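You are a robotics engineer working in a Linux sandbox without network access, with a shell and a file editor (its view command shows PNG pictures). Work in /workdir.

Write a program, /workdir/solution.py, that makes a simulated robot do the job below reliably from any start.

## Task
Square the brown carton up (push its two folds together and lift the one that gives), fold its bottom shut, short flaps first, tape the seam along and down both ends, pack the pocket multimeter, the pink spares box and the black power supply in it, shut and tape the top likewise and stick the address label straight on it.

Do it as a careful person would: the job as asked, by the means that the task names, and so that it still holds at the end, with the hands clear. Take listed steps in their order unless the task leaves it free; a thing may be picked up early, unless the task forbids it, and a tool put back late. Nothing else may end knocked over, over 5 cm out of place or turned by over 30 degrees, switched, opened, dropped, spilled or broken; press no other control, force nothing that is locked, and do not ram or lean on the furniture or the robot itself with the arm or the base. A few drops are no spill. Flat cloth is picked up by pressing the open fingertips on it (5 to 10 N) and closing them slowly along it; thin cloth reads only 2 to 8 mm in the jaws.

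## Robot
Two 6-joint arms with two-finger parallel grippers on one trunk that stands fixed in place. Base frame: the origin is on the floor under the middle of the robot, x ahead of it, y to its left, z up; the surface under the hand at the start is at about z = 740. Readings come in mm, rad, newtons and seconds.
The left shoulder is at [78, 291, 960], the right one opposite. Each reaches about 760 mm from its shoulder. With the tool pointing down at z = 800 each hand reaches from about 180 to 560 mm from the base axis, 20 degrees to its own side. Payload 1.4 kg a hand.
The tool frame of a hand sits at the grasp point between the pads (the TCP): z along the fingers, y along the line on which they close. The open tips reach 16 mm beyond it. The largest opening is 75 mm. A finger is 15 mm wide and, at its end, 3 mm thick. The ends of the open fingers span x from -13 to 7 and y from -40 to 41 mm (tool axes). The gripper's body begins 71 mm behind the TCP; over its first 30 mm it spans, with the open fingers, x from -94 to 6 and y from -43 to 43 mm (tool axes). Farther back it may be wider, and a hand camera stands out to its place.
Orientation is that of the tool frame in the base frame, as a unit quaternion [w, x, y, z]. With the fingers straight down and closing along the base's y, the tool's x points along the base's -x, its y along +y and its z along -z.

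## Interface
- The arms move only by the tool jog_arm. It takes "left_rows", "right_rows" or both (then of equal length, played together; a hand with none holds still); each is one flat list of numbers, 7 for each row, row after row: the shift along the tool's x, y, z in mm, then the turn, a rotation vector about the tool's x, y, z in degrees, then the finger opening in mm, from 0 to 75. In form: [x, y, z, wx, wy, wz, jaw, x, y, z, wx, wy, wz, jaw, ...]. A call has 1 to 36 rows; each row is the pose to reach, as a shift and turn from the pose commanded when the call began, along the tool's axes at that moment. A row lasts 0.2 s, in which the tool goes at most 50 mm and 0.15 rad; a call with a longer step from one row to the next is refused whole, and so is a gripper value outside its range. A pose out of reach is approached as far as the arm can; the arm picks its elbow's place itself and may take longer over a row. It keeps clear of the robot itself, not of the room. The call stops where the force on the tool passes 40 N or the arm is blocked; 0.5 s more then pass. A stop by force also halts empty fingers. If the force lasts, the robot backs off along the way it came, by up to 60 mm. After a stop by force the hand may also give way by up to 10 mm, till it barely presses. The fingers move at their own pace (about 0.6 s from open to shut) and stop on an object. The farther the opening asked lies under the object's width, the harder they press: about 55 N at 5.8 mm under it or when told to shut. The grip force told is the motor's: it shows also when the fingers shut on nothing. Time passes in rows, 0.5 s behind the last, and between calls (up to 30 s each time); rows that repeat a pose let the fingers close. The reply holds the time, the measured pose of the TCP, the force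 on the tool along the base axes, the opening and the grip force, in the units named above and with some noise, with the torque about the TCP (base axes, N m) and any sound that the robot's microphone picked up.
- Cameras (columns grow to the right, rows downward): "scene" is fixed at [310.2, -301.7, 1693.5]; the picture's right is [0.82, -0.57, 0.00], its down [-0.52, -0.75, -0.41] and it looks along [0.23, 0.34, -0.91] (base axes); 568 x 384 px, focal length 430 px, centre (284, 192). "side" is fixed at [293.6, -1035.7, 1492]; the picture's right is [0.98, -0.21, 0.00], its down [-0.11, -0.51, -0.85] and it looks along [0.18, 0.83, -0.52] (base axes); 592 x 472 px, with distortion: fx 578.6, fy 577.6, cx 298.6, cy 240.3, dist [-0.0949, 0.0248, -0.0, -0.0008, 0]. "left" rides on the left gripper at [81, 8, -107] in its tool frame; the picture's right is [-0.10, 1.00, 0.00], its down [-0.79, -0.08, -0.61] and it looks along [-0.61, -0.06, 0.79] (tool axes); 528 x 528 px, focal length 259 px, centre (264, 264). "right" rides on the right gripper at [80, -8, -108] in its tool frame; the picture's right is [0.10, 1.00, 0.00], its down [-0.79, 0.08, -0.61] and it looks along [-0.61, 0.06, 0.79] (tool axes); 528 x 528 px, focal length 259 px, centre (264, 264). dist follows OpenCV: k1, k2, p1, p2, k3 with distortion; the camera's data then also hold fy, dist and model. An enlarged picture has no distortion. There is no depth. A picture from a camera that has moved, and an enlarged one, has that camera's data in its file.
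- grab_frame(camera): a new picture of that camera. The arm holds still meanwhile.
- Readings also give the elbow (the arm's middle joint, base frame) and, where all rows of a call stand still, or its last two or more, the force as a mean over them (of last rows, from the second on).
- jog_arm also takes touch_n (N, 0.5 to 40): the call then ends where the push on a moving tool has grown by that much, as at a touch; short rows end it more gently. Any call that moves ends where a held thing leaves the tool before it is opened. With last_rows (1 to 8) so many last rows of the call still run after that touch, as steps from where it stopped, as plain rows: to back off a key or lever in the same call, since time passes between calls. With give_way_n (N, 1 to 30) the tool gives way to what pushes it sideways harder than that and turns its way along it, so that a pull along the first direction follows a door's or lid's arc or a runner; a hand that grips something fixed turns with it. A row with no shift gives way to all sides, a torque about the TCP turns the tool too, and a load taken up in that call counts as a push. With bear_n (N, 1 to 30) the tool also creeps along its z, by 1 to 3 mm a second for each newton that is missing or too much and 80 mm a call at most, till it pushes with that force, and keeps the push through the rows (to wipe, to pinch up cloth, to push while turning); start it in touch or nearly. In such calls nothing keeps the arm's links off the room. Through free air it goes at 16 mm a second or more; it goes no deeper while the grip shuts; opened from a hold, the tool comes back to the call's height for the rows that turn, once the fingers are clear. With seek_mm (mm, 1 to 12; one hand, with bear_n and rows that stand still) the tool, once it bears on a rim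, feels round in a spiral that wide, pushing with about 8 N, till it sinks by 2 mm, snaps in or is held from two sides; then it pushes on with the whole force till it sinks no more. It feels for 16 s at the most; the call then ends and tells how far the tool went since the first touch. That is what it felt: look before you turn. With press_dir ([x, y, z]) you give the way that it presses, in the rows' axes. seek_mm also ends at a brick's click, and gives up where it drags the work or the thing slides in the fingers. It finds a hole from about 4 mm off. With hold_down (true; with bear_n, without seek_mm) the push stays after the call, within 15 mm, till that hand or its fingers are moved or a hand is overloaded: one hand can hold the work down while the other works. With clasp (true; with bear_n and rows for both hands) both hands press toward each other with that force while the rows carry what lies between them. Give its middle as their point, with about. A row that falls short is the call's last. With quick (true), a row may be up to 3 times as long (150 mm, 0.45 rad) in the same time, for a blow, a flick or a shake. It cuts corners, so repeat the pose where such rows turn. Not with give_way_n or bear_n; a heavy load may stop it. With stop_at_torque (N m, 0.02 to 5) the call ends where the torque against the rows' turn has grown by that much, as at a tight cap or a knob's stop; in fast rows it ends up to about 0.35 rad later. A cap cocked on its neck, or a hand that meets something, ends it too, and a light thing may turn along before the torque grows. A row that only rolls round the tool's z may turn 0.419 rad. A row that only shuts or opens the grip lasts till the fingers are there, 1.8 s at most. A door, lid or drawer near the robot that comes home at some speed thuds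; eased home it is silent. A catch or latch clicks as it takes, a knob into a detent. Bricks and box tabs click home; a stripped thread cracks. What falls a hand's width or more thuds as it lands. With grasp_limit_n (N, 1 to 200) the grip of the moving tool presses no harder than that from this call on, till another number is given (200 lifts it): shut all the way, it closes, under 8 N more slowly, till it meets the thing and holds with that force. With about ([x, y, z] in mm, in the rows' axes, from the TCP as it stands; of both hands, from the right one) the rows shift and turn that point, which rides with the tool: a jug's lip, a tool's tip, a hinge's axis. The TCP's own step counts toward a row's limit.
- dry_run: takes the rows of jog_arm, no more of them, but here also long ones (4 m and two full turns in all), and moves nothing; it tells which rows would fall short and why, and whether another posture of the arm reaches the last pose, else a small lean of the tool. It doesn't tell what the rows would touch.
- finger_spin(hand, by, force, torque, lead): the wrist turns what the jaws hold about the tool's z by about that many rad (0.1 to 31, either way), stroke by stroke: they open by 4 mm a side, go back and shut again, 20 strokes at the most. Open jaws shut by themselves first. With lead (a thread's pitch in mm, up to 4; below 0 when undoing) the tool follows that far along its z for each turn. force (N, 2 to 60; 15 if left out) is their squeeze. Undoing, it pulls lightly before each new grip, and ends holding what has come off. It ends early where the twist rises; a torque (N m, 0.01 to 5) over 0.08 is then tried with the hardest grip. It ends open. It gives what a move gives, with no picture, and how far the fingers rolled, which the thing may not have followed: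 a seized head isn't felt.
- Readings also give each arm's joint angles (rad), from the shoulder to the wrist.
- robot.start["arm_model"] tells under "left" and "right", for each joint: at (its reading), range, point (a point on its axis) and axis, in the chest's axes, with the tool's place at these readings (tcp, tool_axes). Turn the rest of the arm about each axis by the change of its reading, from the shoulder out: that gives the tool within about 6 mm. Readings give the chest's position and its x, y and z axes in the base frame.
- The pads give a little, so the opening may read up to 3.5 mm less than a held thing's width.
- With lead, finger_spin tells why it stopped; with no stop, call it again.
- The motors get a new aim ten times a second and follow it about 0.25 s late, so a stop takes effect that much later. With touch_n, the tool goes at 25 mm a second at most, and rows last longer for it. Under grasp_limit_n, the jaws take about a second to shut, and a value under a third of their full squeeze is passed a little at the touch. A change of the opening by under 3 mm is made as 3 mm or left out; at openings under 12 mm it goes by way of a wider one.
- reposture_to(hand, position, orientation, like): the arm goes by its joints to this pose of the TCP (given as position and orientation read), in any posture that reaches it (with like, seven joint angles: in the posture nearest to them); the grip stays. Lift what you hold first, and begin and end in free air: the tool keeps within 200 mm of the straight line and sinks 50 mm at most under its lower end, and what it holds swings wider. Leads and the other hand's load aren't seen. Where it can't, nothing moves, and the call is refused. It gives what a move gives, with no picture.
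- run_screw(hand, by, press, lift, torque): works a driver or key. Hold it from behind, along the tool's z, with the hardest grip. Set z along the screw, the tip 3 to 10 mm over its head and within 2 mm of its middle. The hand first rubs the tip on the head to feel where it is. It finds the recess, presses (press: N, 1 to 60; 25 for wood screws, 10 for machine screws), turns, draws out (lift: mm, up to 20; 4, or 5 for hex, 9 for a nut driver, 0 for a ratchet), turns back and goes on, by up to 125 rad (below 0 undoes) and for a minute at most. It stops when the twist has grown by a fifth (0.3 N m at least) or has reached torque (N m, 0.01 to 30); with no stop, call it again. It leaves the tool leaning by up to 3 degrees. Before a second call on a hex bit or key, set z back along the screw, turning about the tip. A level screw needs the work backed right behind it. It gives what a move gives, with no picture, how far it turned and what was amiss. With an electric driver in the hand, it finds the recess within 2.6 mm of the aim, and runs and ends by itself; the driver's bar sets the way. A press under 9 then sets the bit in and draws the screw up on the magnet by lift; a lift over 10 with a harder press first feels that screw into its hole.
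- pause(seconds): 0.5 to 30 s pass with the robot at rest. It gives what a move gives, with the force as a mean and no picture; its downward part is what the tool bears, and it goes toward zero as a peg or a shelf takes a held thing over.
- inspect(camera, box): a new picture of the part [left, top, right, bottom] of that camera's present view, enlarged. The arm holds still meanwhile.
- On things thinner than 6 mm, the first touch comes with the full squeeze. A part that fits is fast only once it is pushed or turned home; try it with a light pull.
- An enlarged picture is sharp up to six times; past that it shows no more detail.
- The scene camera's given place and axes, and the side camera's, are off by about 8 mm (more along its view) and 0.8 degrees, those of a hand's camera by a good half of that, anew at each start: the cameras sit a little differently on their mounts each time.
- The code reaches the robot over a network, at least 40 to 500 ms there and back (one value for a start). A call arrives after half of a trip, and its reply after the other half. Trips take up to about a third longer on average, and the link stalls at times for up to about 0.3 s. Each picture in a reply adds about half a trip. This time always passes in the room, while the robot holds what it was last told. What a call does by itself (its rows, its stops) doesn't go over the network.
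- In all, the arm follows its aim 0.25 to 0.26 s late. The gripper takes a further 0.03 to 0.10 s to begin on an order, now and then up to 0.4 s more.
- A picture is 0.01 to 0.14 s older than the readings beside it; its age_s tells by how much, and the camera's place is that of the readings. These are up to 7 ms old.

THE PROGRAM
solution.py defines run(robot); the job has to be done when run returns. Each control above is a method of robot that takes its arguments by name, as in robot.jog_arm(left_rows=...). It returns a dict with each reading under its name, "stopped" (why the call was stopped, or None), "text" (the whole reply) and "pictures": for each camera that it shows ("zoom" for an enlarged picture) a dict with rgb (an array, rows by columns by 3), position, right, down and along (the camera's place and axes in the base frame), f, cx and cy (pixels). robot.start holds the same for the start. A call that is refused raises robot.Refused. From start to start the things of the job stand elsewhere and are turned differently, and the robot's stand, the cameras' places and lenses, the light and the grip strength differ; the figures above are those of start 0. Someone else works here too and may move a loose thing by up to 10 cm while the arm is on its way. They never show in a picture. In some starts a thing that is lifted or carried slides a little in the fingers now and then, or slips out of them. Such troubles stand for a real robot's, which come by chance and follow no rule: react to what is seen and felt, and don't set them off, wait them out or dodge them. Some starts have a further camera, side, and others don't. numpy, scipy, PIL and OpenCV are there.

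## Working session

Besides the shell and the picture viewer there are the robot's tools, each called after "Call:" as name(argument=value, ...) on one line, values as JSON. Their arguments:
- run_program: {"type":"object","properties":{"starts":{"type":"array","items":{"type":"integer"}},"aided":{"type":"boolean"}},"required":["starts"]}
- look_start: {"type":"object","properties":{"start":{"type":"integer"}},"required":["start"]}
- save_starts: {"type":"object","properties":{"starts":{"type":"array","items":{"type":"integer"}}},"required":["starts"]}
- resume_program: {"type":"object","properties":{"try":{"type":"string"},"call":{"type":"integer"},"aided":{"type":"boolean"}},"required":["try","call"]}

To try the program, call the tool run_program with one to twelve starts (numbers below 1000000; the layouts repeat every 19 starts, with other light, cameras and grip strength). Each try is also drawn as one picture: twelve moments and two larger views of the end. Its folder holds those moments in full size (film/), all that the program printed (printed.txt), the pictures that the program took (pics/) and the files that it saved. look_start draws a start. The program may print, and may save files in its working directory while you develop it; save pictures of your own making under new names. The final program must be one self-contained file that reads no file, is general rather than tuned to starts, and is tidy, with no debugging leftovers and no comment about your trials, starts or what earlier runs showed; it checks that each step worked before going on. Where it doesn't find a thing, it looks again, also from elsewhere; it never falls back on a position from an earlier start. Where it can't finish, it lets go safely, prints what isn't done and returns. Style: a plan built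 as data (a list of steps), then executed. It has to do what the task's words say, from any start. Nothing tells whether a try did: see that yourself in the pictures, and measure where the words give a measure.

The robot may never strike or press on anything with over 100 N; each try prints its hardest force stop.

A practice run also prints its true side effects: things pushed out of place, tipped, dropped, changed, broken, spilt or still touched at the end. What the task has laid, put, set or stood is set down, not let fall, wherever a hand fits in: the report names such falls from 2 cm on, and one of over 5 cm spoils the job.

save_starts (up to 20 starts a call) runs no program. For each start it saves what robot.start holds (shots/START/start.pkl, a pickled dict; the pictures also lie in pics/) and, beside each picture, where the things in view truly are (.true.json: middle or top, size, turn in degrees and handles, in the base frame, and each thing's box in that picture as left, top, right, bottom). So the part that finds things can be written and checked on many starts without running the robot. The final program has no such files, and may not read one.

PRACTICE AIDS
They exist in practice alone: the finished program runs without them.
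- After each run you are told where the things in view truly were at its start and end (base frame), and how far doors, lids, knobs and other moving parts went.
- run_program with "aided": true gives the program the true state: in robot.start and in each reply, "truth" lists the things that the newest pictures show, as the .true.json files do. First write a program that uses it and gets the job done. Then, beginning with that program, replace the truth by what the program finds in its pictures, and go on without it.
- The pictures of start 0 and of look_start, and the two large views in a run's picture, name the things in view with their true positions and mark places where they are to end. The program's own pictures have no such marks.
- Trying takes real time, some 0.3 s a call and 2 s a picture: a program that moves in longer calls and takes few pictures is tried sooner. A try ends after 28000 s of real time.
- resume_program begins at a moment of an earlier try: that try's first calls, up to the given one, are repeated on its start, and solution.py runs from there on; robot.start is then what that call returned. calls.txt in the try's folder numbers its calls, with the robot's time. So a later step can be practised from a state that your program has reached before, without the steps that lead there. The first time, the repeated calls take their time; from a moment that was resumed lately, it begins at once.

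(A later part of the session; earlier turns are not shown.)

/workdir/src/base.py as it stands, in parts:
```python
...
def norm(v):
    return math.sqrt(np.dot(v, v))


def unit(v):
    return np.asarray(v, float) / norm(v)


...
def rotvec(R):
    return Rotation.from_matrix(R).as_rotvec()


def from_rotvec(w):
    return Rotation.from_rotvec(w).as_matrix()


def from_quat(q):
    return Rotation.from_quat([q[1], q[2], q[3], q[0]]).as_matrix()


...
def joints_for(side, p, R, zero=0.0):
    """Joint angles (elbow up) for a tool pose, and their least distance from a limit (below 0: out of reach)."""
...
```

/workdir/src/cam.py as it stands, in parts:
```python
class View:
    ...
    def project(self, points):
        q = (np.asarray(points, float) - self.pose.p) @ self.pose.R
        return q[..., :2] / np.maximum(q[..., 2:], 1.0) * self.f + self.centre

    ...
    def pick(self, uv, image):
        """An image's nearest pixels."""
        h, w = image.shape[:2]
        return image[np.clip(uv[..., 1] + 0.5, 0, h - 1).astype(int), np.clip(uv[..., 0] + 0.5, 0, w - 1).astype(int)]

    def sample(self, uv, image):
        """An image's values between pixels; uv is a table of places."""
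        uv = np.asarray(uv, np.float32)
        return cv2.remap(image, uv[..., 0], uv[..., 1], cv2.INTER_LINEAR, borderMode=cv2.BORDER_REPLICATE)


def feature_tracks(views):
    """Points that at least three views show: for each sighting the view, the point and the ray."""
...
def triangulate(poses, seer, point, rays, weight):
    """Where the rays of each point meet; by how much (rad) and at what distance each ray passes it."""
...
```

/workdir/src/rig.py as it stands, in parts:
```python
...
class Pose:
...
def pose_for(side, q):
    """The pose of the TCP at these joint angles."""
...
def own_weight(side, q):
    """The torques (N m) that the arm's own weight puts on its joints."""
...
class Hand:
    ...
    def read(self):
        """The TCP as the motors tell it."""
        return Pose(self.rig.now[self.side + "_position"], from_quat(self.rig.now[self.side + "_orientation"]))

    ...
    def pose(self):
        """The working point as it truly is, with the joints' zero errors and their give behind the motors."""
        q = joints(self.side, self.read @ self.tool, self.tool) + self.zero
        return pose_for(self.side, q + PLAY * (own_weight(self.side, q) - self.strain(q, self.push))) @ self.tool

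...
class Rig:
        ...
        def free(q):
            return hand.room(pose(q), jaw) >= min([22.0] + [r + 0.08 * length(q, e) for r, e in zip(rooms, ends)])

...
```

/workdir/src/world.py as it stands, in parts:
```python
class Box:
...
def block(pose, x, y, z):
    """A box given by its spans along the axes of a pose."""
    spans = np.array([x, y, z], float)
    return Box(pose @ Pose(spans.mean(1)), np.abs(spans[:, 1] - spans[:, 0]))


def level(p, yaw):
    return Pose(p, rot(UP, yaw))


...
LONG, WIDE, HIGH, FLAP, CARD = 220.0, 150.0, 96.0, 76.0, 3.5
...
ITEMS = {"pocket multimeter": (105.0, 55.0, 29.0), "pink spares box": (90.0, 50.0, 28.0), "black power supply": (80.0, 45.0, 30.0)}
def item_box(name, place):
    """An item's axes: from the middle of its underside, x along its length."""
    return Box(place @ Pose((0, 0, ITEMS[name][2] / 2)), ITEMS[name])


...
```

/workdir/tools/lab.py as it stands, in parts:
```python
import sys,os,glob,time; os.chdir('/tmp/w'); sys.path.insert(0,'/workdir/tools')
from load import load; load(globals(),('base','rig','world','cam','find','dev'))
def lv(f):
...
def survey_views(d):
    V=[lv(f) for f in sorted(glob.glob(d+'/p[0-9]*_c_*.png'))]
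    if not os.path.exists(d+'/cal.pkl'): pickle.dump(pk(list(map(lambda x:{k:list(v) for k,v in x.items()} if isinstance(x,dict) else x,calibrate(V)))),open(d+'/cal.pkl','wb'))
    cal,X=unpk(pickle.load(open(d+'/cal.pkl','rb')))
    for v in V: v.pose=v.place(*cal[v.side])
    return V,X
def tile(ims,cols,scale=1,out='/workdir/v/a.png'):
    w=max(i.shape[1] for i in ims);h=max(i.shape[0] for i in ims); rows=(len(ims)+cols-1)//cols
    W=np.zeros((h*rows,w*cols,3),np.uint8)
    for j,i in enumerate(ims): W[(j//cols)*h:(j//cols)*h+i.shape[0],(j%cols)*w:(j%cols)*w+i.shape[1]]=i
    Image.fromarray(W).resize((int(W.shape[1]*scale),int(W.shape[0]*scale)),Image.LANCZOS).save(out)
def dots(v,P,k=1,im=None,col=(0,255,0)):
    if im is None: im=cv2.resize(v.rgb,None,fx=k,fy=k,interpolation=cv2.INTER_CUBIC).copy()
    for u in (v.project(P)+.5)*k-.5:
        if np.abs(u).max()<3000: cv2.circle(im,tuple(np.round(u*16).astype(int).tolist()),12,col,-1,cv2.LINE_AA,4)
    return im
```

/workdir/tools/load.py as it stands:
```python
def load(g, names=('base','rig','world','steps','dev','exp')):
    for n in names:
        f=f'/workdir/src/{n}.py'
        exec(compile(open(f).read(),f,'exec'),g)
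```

```bash
cd /workdir && cat > src/edges.py <<'E'
class Outline:
    """Points on the edges of boxes (or on given lines), and the edges' directions."""

    def __init__(self, boxes, step=14.0, lines=()):
        lines = list(lines)
        for box in boxes:
            for axis in np.nonzero(box.half > 4)[0]:
                corners = itertools.product(*[(1,) if k == axis else (-1, 1) for k in range(3)])
                lines += [(box.pose @ (box.half * c), box.pose @ (box.half * c * np.where(np.arange(3) == axis, -1, 1))) for c in corners]
        counts = [max(1, int(norm(b - a) / step + 0.371)) for a, b in lines]
        self.boxes = boxes
        self.points = np.vstack([a + np.outer((np.arange(n) + 0.5) / n, b - a) for (a, b), n in zip(lines, counts)])
        self.ways = np.repeat([unit(b - a) for a, b in lines], counts, axis=0)

    def shown(self, view, others=()):
        """Which points the view shows."""
        shown = view.pick(view.project(self.points), view.free) > 0
        for box in [*self.boxes, *others]:
            eye, half = box.pose.inv() @ view.pose.p, np.maximum(box.half - 0.3, 0.01)
            along = box.pose.inv() @ self.points - eye + 1e-9
            a, b = (-half - eye) / along, (half - eye) / along
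            shown &= np.minimum(a, b).max(1) > np.minimum(np.maximum(a, b).min(1), 1)
        return shown


def normals(view, points, ways):
    uv = view.project(points)
    along = view.project(points + ways) - uv
    return uv, along[..., ::-1] * (1, -1) / (np.linalg.norm(along, axis=-1, keepdims=True) + 1e-9)


def edge_map(view):
    """How clear an edge runs through each pixel (0 to 1), as a vector at twice the angle of its normal."""
    if not hasattr(view, "edges"):
        shade = np.log(view.soft + 12)
        gx, gy = (cv2.Sobel(shade, -1, *d) / 8 for d in ((1, 0), (0, 1)))
        xx, xy, yy = (np.mean(a * b, -1) for a, b in ((gx, gx), (gx, gy), (gy, gy)))
        floor = 5 * np.median((xx + yy)[view.free > 0]) + 0.008 ** 2
        view.edges = np.dstack([xx - yy, 2 * xy]) / (xx + yy + floor)[..., None] ** 0.9 * view.free[..., None] / 0.1 ** 0.2
        view.edges = view.edges.astype(np.float32)
    return view.edges


def edge_strength(view, uv, normal):
    twice = np.stack([normal[..., 0] ** 2 - normal[..., 1] ** 2, 2 * normal[..., 0] * normal[..., 1]], -1)
    return np.sum(view.sample(uv, edge_map(view)) * twice, -1)


def refine(views, shape, x, spread, others=(), widths=(4, 3, 2, 2, 1.5, 1.2, 1.2)):
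    """Draw the outline shape(x) onto the nearest edges in the views; returns x, and how clear these edges are."""
    x, first, spread = np.array(x, float), np.array(x, float), np.array(spread, float)
    for width in widths:
        outline, offsets = shape(x), np.linspace(-2.5, 2.5, 31) * width
        moves = np.array([shape(x + step * 0.01).points - outline.points for step in np.diag(spread)]) / 0.01
        rows, clear = [], []
        for view in views:
            k = outline.shown(view, others)
            if k.any():
                uv, n = normals(view, outline.points[k], outline.ways[k])
                strength = edge_strength(view, uv[:, None] + n[:, None] * offsets[:, None], n[:, None])
                weight = np.maximum(strength, 0) ** 2 * np.exp(-0.5 * (offsets / width) ** 2) + 1e-9
                near = weight * (np.abs(offsets - offsets[weight.argmax(1), None]) < 1.3)
                slopes = np.sum((view.project(outline.points[k] + moves[:, k] * 0.01) - uv) * n, -1).T / 0.01
                rows.append(np.column_stack([slopes, near @ offsets / near.sum(1)]) * np.sqrt(weight.max(1))[:, None] / width)
                clear.append(strength[:, 15])
        if not rows:
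            return x, 0.0
        rows = np.vstack(rows)
        J, r = rows[:, :-1], rows[:, -1]
        x += spread * np.linalg.solve(J.T @ J + np.eye(len(x)), J.T @ r - (x - first) / spread)
    return x, float(np.mean(np.concatenate(clear)))
E
cat >> src/world.py <<'E'


def flat_carton(place, opened=2.0):
    """The panels of the carton lying on its front wall; place is under the middle of that wall, x toward the right fold."""
    boxes, corner = [], place @ Pose((-LONG / 2, 0, CARD))
    for length, turn in ((LONG, opened), (WIDE, 180 - opened), (LONG, opened), (WIDE, 0)):
        crease = HIGH / 2 - (CARD if length == WIDE else 0)
        boxes.append(block(corner, (0, length), (-crease, crease), (-CARD, 0)))
        boxes += [block(corner, (3, length - 3), (s * crease, s * (crease + FLAP)), (-CARD, 0)) for s in (-1, 1)]
        corner = corner @ Pose((length, 0, 0), rot((0, -1, 0), turn))
    return boxes
E
sed -i "s/'cam','find','dev'/'cam','edges','find','dev'/" tools/lab.py
cat > /tmp/w/t2.py <<'E'
exec(open('/workdir/tools/lab.py').read())
def things(T):
    S={}
    c=T['brown carton']; S['carton']=(lambda x:Outline(flat_carton(level(x[:3],x[3]))),[*c['centre'][:2],740,c['yaw']])
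    for n in ITEMS: c=T[n]; S[n]=((lambda n:lambda x:Outline([item_box(n,level(x[:3],x[3]))],8))(n),[*c['centre'][:2],740,c['yaw']+90])
    c=T['address label']; S['label']=(lambda x:Outline([Box(level(x[:3],x[3]),(76,114,0.1))],8),[*c['centre'][:2],815,c['yaw']])
    return S
if __name__=='__main__':
  ims=[]
  for d in ('045_start10','045_start13','045_start2'):
    V,X=survey_views('/workdir/runs/'+d); T={}
    for v in V: T.update(v.truth)
    for n,(shape,x0) in things(T).items():
        t=time.time(); x=np.array(x0,float)+(0,0,-9,0)
        x,c=refine(V,shape,x,(10,10,10,3),widths=(6,6,5,4,3,2,2,1.5,1.2,1.2)); print(d,n,vec(*x0),x-x0,round(c,2),round(time.time()-t,1))
        if d[-1]=='0' and n in('carton','pocket multimeter'):
            o=shape(x)
            for v in sorted(V,key=lambda v:-o.shown(v).sum()/norm(v.pose.p-x[:3]))[:2]: 
                im=dots(v,o.points[o.shown(v)],2); u=np.clip((v.project(x[:3])*2).astype(int)-260,0,1056-520); ims.append(im[u[1]:u[1]+520,u[0]:u[0]+520])
  tile(ims,2)
E
python3 /tmp/w/t2.py
```

```text
045_start10 carton [ 430. -145.  740.  -79.] [12.7 13.2 -6.6  2.2] 0.46 1.8
045_start10 pocket multimeter [382. 202. 740.  78.] [ -0.3  12.2 -17.    1.4] 0.66 0.1
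045_start10 pink spares box [331.  70. 740.  85.] [ 3.9  9.5 -6.9  1.7] 0.86 0.1
045_start10 black power supply [424.  75. 740. 230.] [ 4.6 13.9 -9.1  1.3] 0.81 0.1
045_start10 label [ 557.  225.  815. -106.] [-1.2 17.8 -7.9  2.1] 1.09 0.1
045_start13 carton [ 434. -144.  740. -100.] [-2.3 -6.4 -7.  -1.3] 0.43 1.8
045_start13 pocket multimeter [395. 242. 740.  81.] [ -0.5   2.1 -14.    0.7] 0.66 0.1
045_start13 pink spares box [491.  78. 740. 106.] [  1.1  -5.4 -10.6  -1.3] 0.9 0.1
045_start13 black power supply [551. 206. 740. 220.] [  4.2  -4.7 -13.   -0.3] 0.83 0.1
045_start13 label [708.  63. 815. -95.] [  0.8  -8.9 -13.3  -0.6] 1.09 0.1
045_start2 carton [ 481. -155.  740.  -90.] [-14.4  -0.9  -6.2   0.1] 0.48 1.8
045_start2 pocket multimeter [504.  32. 740. -84.] [-10.   -0.   -8.5   1.3] 0.54 0.1
045_start2 pink spares box [356.  53. 740.  53.] [-14.5  -0.5  -6.9   0.1] 0.87 0.1
045_start2 black power supply [612.   7. 740. 117.] [-12.4  -0.1 -12.6  -0.4] 0.87 0.1
045_start2 label [615. 130. 815. -90.] [-13.5   0.  -10.3  -0.1] 1.1 0.1
```

View /workdir/v/a.png

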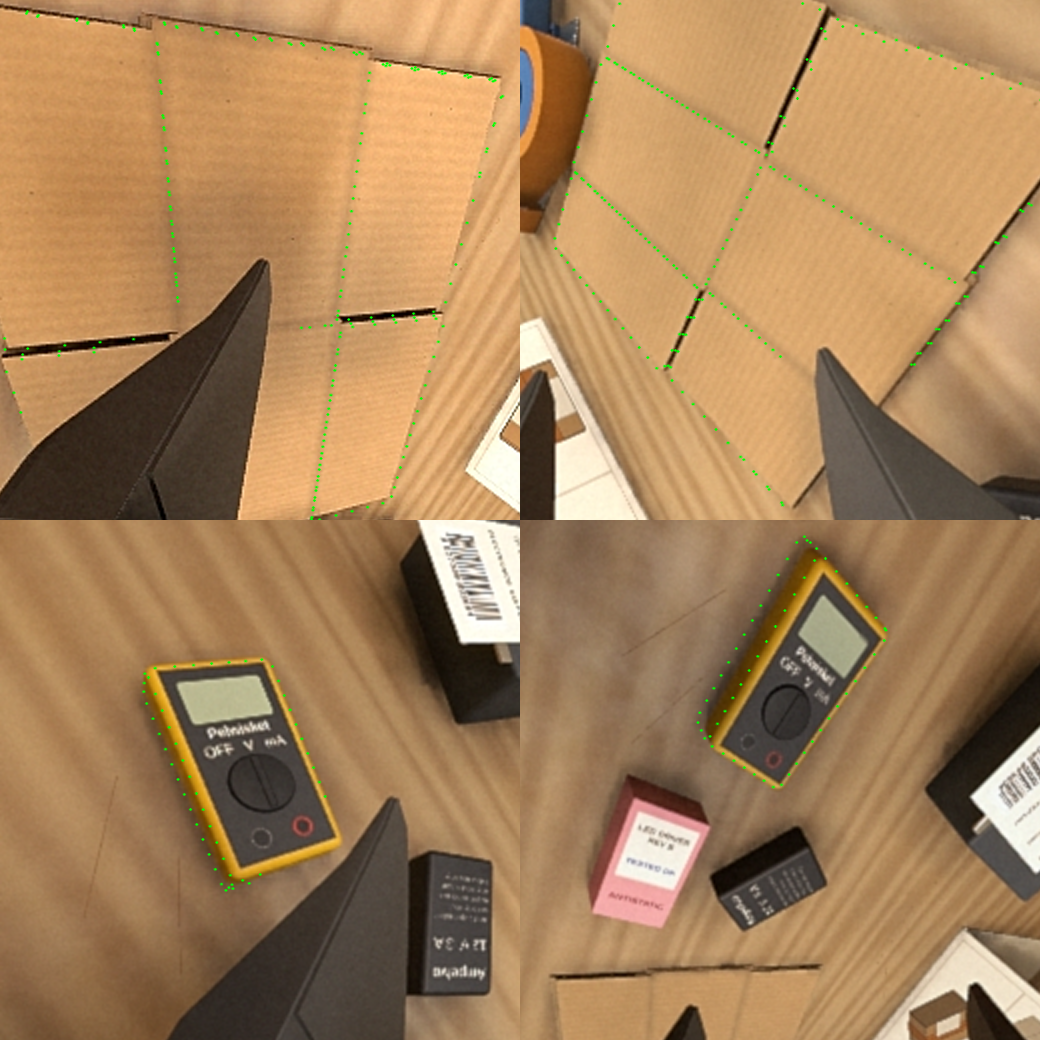

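```bash
cd /workdir && cat > /tmp/w/t3.py <<'E'
__name__='x'; exec(open('/tmp/w/t2.py').read())
OUT={}
for d in ('045_start10','045_start13','045_start2'):
    V,X=survey_views('/workdir/runs/'+d); T={}
    for v in V: T.update(v.truth)
    tr=feature_tracks(V); base=[v.pose for v in V]; n=len(V); sp=np.tile([3,3,3,.01,.01,.01],n)
    model=lambda x:[b@Pose(y[:3],from_rotvec(y[3:])) for b,y in zip(base,(x*sp).reshape(-1,6))]
    x,trust,dist=np.zeros(6*n),np.ones(len(tr[0])),400.
    for scale in vec(3,1.5,1,.7,.7)/260:
        for _ in range(3):
            pl,miss,dist=triangulate(model(x),*tr,trust*(400/np.clip(dist,100,3000))**2); trust=1/(1+np.sum(miss**2,1)/scale**2)**2+1e-6
        w=trust*(400/np.clip(dist,100,3000))**2; rest=lambda x:(triangulate(model(x),*tr,w)[1]*np.sqrt(trust)[:,None]/scale).ravel()
        r=rest(x); J=np.column_stack([(rest(x+s*1e-3)-r)/1e-3 for s in np.eye(6*n)]); x=x-np.linalg.solve(J.T@J+np.eye(6*n)*.1,J.T@r+.1*x)
    for v,p in zip(V,model(x)): v.pose=p
    cnt=np.bincount(tr[0],trust>0.4,n); print(d,np.median(np.linalg.norm(miss,axis=1))*260,cnt)
    S=things(T); A,B=[],[]
    for nme,(shape,x0) in S.items():
        if 'multi' in nme: continue
        def sh(y): 
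            o=shape(x0); c=vec(*x0[:3]); G=Pose(c+y[:3],from_rotvec(np.radians(y[3:6])))@Pose(-c)
            o.points=G@((o.points-c)*(1+y[6]/100)+c); o.ways=o.ways@G.R.T; o.boxes=[Box(G@Pose((b.pose.p-c)*(1+y[6]/100)+c,b.pose.R),b.half*2*(1+y[6]/100)) for b in o.boxes]; return o
        y,c=refine(V,sh,[0,0,-9,0,0,0,0],(10,10,10,2,2,3,2),widths=(6,6,5,4,3,2,2,1.5,1.2,1.2,1,1)); print('  ',nme,y,round(c,2))
        o=shape(x0); k=slice(None,None,max(1,len(o.points)//(40 if nme=='carton' else 12))); A.append(sh(y).points[k]); B.append(o.points[k])
    A,B=np.vstack(A),np.vstack(B); a,b=A.mean(0),B.mean(0); R=Rotation.align_vectors(B-b,A-a)[0].as_matrix(); s=np.sum((A-a)@R.T*(B-b))/np.sum((A-a)**2)
    print('  scale',round(s,4),np.degrees(rotvec(R)),b-a,np.abs((A-a)@R.T*s+b-B).mean(0))
    OUT[d]=[(v.side,v.read.p,v.read.R,v.mount.p,v.mount.R,R@(v.pose.p-a)*s+b,R@v.pose.R,c) for v,c in zip(V,cnt)]
pickle.dump(OUT,open('/tmp/w/true_cams.pkl','wb'))
E
python3 /tmp/w/t3.py
```

```text
045_start10 0.2423986944375057 [233.  72. 147. 171. 130. 149.  72.  95.  67. 145. 125. 101. 116. 100. 108. 129. 183. 147. 141. 228. 129.  31. 110. 118.  82.  73.  50. 113.  31.  50.  76.  50.  25.  80. 137.  95.  32.  70.  95.
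 129.]
   carton [12.1 13.2 -6.6  0.1  0.5  2.2 -0.2] 0.5
   pink spares box [ 3.5 10.  -6.4  0.1  0.5  1.8 -0.4] 0.94
   black power supply [ 3.5 13.5 -7.1  0.7  0.4  1.6 -4.3] 1.03
   label [-4.8  8.  -5.3  1.8  2.8 -2.8  5.1] 0.43
  scale 1.0083 [-0.3  0.1 -2.1] [ -7.7 -12.2   6.5] [1.3 2.1 1.2]
045_start13 0.24833442145461768 [247. 148. 143. 145. 110. 125.  74. 130.  96. 110. 160. 126. 131. 180. 106.  84. 200. 112.  84. 236. 123.  21. 120. 116.  63. 110.  31.  39.  24.  29.  50.  49.  32.  92.  72.  78.  35.  65.  83.
 119.]
   carton [-2.6 -6.5 -7.6  0.   1.  -1.3  0.3] 0.46
   pink spares box [  1.1  -5.2 -10.8   0.7  -0.7  -1.   -0.1] 0.93
   black power supply [  2.7  -5.6 -11.5   1.6   0.6  -0.5  -5.1] 0.97
   label [  2.7  -8.8 -14.4   0.3   0.   -0.6   4.6] 1.16
  scale 0.9953 [ 0.3 -1.1  0.9] [1.1 6.6 9.9] [0.9 0.8 0.8]
045_start2 0.28133231998150127 [148.  89. 110. 106.  67.  49.  30.  50.  33.  76. 135.  83.  71.  91.  50.  43. 144.  69.  49. 166. 161.  27. 139. 111.  71. 109.  16.  57.  24.  38.  64.  32.  41.  85.  78.  88.  30.  82.  80.
 162.]
   carton [-15.   -0.6  -5.4   0.1   0.6   0.   -0.2] 0.52
   pink spares box [-14.5  -0.8  -6.   -0.4  -0.2   0.2  -0.5] 0.93
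   black power supply [-14.2  -0.2  -9.5   0.6  -1.   -0.4  -4.7] 1.03
   label [-13.1   0.  -10.    0.3   0.4  -0.    2.5] 1.2
  scale 1.0004 [ 0.3 -0.8  0. ] [14.6  0.4  7.1] [0.5 0.5 0.8]
```

```bash
cd /workdir && python3 - <<'E'
s=open('/tmp/w/t3.py').read()
s=s.replace("y,c=refine(V,sh,[0,0,-9,0,0,0,0]","y,c=refine(V,sh,[0,14 if d[-1]=='0' else 0,-9,0,0,2 if d[-1]=='0' else 0,0]")
s=s.replace("A.append(sh(y).points[k]); B.append(o.points[k])","A.append(sh(y).points[k] if nme=='carton' else np.tile(sh(y).points.mean(0),(12,1))); B.append(o.points[k] if nme=='carton' else np.tile(o.points.mean(0),(12,1)))")
open('/tmp/w/t3.py','w').write(s)
E
python3 /tmp/w/t3.py | grep -E "scale|label"
cat > /tmp/w/t4.py <<'E'
exec(open('/workdir/tools/lab.py').read())
OUT=pickle.load(open('/tmp/w/true_cams.pkl','rb'))
arms=[[c for c in C if c[0]==s] for C in OUT.values() for s in SIDES]
def fit(kind):
    # per arm: zero 6, slip 6, base 6 ; shared: play 6, backlash 6, link terms
    sig=np.r_[np.tile(np.r_[[.04]*6,[8]*3,[.01]*3,[10]*3,[.02]*3],6),[.005]*6,[.01]*6]
    pre=[[(s,joints_for(s,p,R)[0],Pose(mp,mR),Pose(cp,cR),n) for s,p,R,mp,mR,cp,cR,n in a] for a in arms]
    def res(x):
        out=[]
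        for a,y in zip(pre,x[:108].reshape(6,18)):
            for s,q,m,c,n in a:
                q=q+y[:6]; t=own_weight(s,q); q=q+(PLAY+(x[108:114] if 'g' in kind else 0))*t+(x[114:120]*np.tanh(t/.05) if 'b' in kind else 0)
                P=pose_for(s,q)@m@Pose(y[6:9],from_rotvec(y[9:12])); sh=Pose((60,300 if s=='left' else -300,919))
                P=sh@Pose(y[12:15]*('T' in kind),from_rotvec(y[15:18]*('R' in kind)))@sh.inv()@P
                out.append(np.r_[P.p-c.p,np.degrees(rotvec(P.R@c.R.T))*5]*min(1,math.sqrt(n/100)))
        return np.array(out)
    from scipy.sparse import lil_matrix
    S=np.zeros((720+120,120)); S[720:]=np.eye(120); S[:720,108:]=1
    for k in range(6): S[k*120:k*120+120,k*18:k*18+18]=1
    r=least_squares(lambda x:np.r_[res(x*sig).ravel(),x],np.zeros(120),jac_sparsity=S,loss='soft_l1',f_scale=2,max_nfev=25,tr_options=dict(atol=1e-10,btol=1e-10,maxiter=2000)); x=r.x*sig; R=res(x)
    print(kind,round(r.cost),'pos',np.percentile(np.linalg.norm(R[:,:3],axis=1),[50,90]),'deg',np.round(np.percentile(np.linalg.norm(R[:,3:],axis=1),[50,90])/5,2).tolist(),np.degrees(x[108:]).round(2).tolist())
    for y in x[:108].reshape(6,18): print('   dq',np.degrees(y[:6]),'mount',y[6:9],np.degrees(y[9:12]),'base',y[12:15],np.degrees(y[15:18]))
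for k in sys.argv[1:]: fit(k)
E
python3 /tmp/w/t4.py x gb gbT gbTR
```

```text
   label [-0.2 18.9 -8.9  0.6  0.1  2.3  1.9] 1.22
  scale 0.9986 [ 0.1 -0.6 -2.2] [ -9.  -14.    7.2] [0.4 0.2 0.3]
   label [  2.7  -8.8 -14.4   0.3   0.   -0.6   4.6] 1.16
  scale 0.9948 [ 0.3 -1.1  0.9] [1.2 6.6 9.8] [0.4 0.4 0.4]
   label [-13.1   0.  -10.    0.3   0.4  -0.    2.5] 1.2
  scale 1.0002 [ 0.3 -0.9  0. ] [14.5  0.4  7. ] [0.2 0.2 0.7]
x 807 pos [2.9 6. ] deg [0.35, 0.68] [0.0, 0.0, 0.0, 0.0, 0.0, 0.0, 0.0, 0.0, 0.0, 0.0, 0.0, 0.0]
   dq [-0.4  0.1 -0.1 -0.  -1.  -1.9] mount [-1.8 -1.6 -0.4] [ 0.4 -0.1  0.1] base [0. 0. 0.] [0. 0. 0.]
   dq [ 1.2 -1.7  3.6 -6.7  1.1 -0.1] mount [ 2.   7.6 -7.4] [0.1 0.1 0. ] base [0. 0. 0.] [0. 0. 0.]
   dq [ 0.7  0.1  0.4 -2.3  0.5 -2. ] mount [ 0.3 -0.2 -9.9] [-0.2 -0.4 -0.2] base [0. 0. 0.] [0. 0. 0.]
   dq [ 0.4 -0.2  0.3 -0.1  1.5 -1.5] mount [-0.6 -1.2 19.1] [ 0.  -0.2 -0.3] base [0. 0. 0.] [0. 0. 0.]
   dq [-0.9  0.8 -1.5  2.8  0.  -0.3] mount [2.9 3.  1. ] [0.1 0.3 0.2] base [0. 0. 0.] [0. 0. 0.]
   dq [-0.3  0.6 -1.9  3.7  1.  -0.6] mount [-4.  -2.3  2.8] [ 0.4 -0.4 -0.3] base [0. 0. 0.] [0. 0. 0.]
gb 775 pos [2.9 5.9] deg [0.33, 0.64] [0.0, 0.02, -0.04, -0.11, -0.81, 0.0, 0.0, -0.05, 0.06, 0.06, 0.01, 0.0]
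   dq [-0.4  0.   0.  -0.  -1.  -1.9] mount [-1.7 -1.7  0. ] [ 0.2 -0.1  0.1] base [0. 0. 0.] [0. 0. 0.]
   dq [ 1.2 -1.9  3.8 -6.7  1.1 -0.1] mount [ 2.   7.8 -7.1] [0.  0.1 0.1] base [0. 0. 0.] [0. 0. 0.]
   dq [ 0.7 -0.   0.6 -2.3  0.5 -2. ] mount [ 0.5 -0.4 -9.4] [-0.4 -0.4 -0.2] base [0. 0. 0.] [0. 0. 0.]
   dq [ 0.4 -0.3  0.5 -0.1  1.4 -1.5] mount [-0.6 -1.1 19.3] [-0.  -0.2 -0.3] base [0. 0. 0.] [0. 0. 0.]
   dq [-0.9  0.7 -1.3  2.8 -0.  -0.3] mount [3.  2.9 1.4] [-0.1  0.3  0.2] base [0. 0. 0.] [0. 0. 0.]
   dq [-0.3  0.5 -1.7  3.7  0.9 -0.5] mount [-4.1 -2.2  2.9] [ 0.3 -0.4 -0.3] base [0. 0. 0.] [0. 0. 0.]
gbT 281 pos [1.4 2.7] deg [0.22, 0.39] [0.0, 0.01, -0.01, -0.1, -0.95, 0.0, 0.0, -0.06, 0.14, 0.04, 0.05, 0.0]
   dq [-0.4  0.   0.4 -0.5 -1.1 -1.9] mount [-1.8 -1.2 -0.3] [ 0.2 -0.   0.2] base [ 0.8 -1.2  1.7] [0. 0. 0.]
   dq [-0.  -0.8  0.9 -5.3  0.5 -0.9] mount [1.1 1.4 4.4] [-0.1 -0.1 -0.2] base [-18.9   1.8   2.4] [0. 0. 0.]
   dq [-0.4  0.  -0.3 -1.8 -0.2 -2.6] mount [ 0.3 -1.7 -6.2] [-0.4  0.   0.2] base [-9.5 -4.5  0.1] [0. 0. 0.]
   dq [ 0.4 -0.5  0.2  0.2  1.4 -1.5] mount [-0.5 -0.5 17.2] [-0.  -0.2 -0.3] base [ 2.   1.  -3.2] [0. 0. 0.]
   dq [-0.5  0.1  0.5  1.5  0.2 -0.1] mount [ 2.2  5.5 -3.6] [-0.1  0.1  0.1] base [ 9.4 -3.2  1.6] [0. 0. 0.]
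   dq [ 0.3 -0.3  0.2  2.6  1.1 -0.1] mount [-3.3  1.3 -4.8] [ 0.4 -0.3 -0.2] base [12.   0.1 -1.1] [0. 0. 0.]
gbTR 107 pos [0.9 1.6] deg [0.13, 0.21] [0.0, 0.01, -0.03, -0.08, -0.1, 0.0, 0.0, 0.07, 0.14, 0.11, 0.15, 0.0]
   dq [-0.2  0.2  0.5 -0.4 -1.4 -1.4] mount [-0.9 -1.5  0.3] [ 0.3 -0.1  0. ] base [2.4 0.6 2.1] [ 0.3 -0.8  0.1]
   dq [ 0.  -0.4  1.  -5.4  0.5 -0.8] mount [0.8 1.  5.1] [-0.  -0.1 -0.2] base [-18.6   1.3   2.8] [ 0.2 -0.6  0. ]
   dq [-0.2  0.4 -0.2 -1.6 -0.7 -1.8] mount [ 1.6 -2.2 -5.5] [-0.4 -0.1 -0. ] base [-7.  -2.3  0. ] [ 0.4 -1.2  0. ]
   dq [ 0.4  0.3  0.3  0.2  1.1 -1.2] mount [-1.1 -1.3 18.6] [-0.1 -0.1 -0.1] base [ 3.3 -0.1 -2.6] [ 0.2 -1.2  0.1]
   dq [-0.3  0.6  0.6  1.6 -0.1  0.4] mount [ 3.   5.1 -2.9] [-0.1  0.  -0.1] base [11.3 -2.   1.4] [ 0.  -1.1  0.1]
   dq [ 0.3  0.5  0.3  2.5  1.1 -0. ] mount [-3.5  0.6 -3.6] [ 0.4 -0.2 -0.1] base [12.4  0.2 -0.5] [ 0.6 -1.   0.1]
```

```bash
cd /workdir && cat > /tmp/w/t5.py <<'E'
exec(open('/workdir/tools/lab.py').read())
for d in ('045_start10','045_start13','045_start2'):
  for s in SIDES:
    E=[]
    for f in sorted(glob.glob(f'/workdir/runs/{d}/p*_c_{s}.pkl')):
        n=pickle.load(open(f,'rb'))['now']; q=np.delete(n[s+'_joint angles'],2); P=pose_for(s,q); r=Pose(n[s+'_position'],from_quat(n[s+'_orientation']))
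        E.append(np.r_[r.p-P.p,np.degrees(rotvec(r.R@P.R.T))])
    print(d,s,np.mean(E,0),np.std(E,0),n['chest position'],n['chest axes'][0])
for k in range(19):
    s=pickle.load(open(f'/workdir/shots/{k}/start.pkl','rb')); print(k,s['chest position'],[s['arm_model'][a]['point'][0] for a in SIDES],s['arm_model']['left']['axis'][0])
E
python3 /tmp/w/t5.py
```

```text
045_start10 left [-0.1  0.1  0.1 -0.  -0.   0. ] [0.2 0.4 0.3 0.1 0.1 0.1] [-0.0, 0.1, 960.1] [1.0, 0.0, 0.0]
045_start10 right [-0.1 -0.3 -0.  -0.  -0.  -0. ] [0.3 0.3 0.4 0.1 0.1 0.1] [-0.0, 0.1, 960.1] [1.0, 0.0, 0.0]
045_start13 left [-0.1  0.2  0.1  0.   0.   0. ] [0.2 0.3 0.4 0.1 0.1 0. ] [-0.1, 0.1, 960.0] [1.0, 0.0, 0.0]
045_start13 right [-0.1 -0.1  0.1  0.  -0.  -0. ] [0.3 0.4 0.3 0.1 0.1 0.1] [-0.1, 0.1, 960.0] [1.0, 0.0, 0.0]
045_start2 left [-0.2  0.1  0.   0.   0.  -0. ] [0.2 0.4 0.3 0.1 0.  0.1] [-0.1, -0.1, 960.1] [1.0, 0.0, 0.0]
045_start2 right [-0.2 -0.1  0.1  0.   0.   0. ] [0.3 0.3 0.4 0.1 0.1 0. ] [-0.1, -0.1, 960.1] [1.0, 0.0, 0.0]
0 [-0.0, -0.1, 960.0] [[60.0, 300.0, -40.9], [60.0, -300.0, -40.9]] [0.0, 0.0, -1.0]
1 [-0.0, -0.0, 959.9] [[60.0, 300.0, -40.9], [60.0, -300.0, -40.9]] [0.0, 0.0, -1.0]
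2 [-0.1, -0.1, 960.1] [[60.0, 300.0, -40.9], [60.0, -300.0, -40.9]] [0.0, 0.0, -1.0]
3 [0.1, -0.1, 960.1] [[60.0, 300.0, -40.9], [60.0, -300.0, -40.9]] [0.0, 0.0, -1.0]
4 [0.1, 0.1, 960.0] [[60.0, 300.0, -40.9], [60.0, -300.0, -40.9]] [0.0, 0.0, -1.0]
5 [-0.0, -0.1, 960.0] [[60.0, 300.0, -40.9], [60.0, -300.0, -40.9]] [0.0, 0.0, -1.0]
6 [-0.1, -0.0, 960.0] [[60.0, 300.0, -40.9], [60.0, -300.0, -40.9]] [0.0, 0.0, -1.0]
7 [0.2, -0.1, 959.9] [[60.0, 300.0, -40.9], [60.0, -300.0, -40.9]] [0.0, 0.0, -1.0]
8 [0.0, 0.0, 960.0] [[60.0, 300.0, -40.9], [60.0, -300.0, -40.9]] [0.0, 0.0, -1.0]
9 [0.0, 0.0, 959.9] [[60.0, 300.0, -40.9], [60.0, -300.0, -40.9]] [0.0, 0.0, -1.0]
10 [-0.0, 0.1, 960.1] [[60.0, 300.0, -40.9], [60.0, -300.0, -40.9]] [0.0, 0.0, -1.0]
11 [-0.1, -0.2, 960.1] [[60.0, 300.0, -40.9], [60.0, -300.0, -40.9]] [0.0, 0.0, -1.0]
12 [-0.1, -0.0, 960.0] [[60.0, 300.0, -40.9], [60.0, -300.0, -40.9]] [0.0, 0.0, -1.0]
13 [-0.1, 0.1, 960.0] [[60.0, 300.0, -40.9], [60.0, -300.0, -40.9]] [0.0, 0.0, -1.0]
14 [0.0, -0.1, 960.0] [[60.0, 300.0, -40.9], [60.0, -300.0, -40.9]] [0.0, 0.0, -1.0]
15 [-0.0, -0.1, 960.1] [[60.0, 300.0, -40.9], [60.0, -300.0, -40.9]] [0.0, 0.0, -1.0]
16 [-0.0, -0.1, 959.9] [[60.0, 300.0, -40.9], [60.0, -300.0, -40.9]] [0.0, 0.0, -1.0]
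17 [0.2, -0.2, 960.1] [[60.0, 300.0, -40.9], [60.0, -300.0, -40.9]] [0.0, 0.0, -1.0]
18 [0.1, -0.0, 960.0] [[60.0, 300.0, -40.9], [60.0, -300.0, -40.9]] [0.0, 0.0, -1.0]
```

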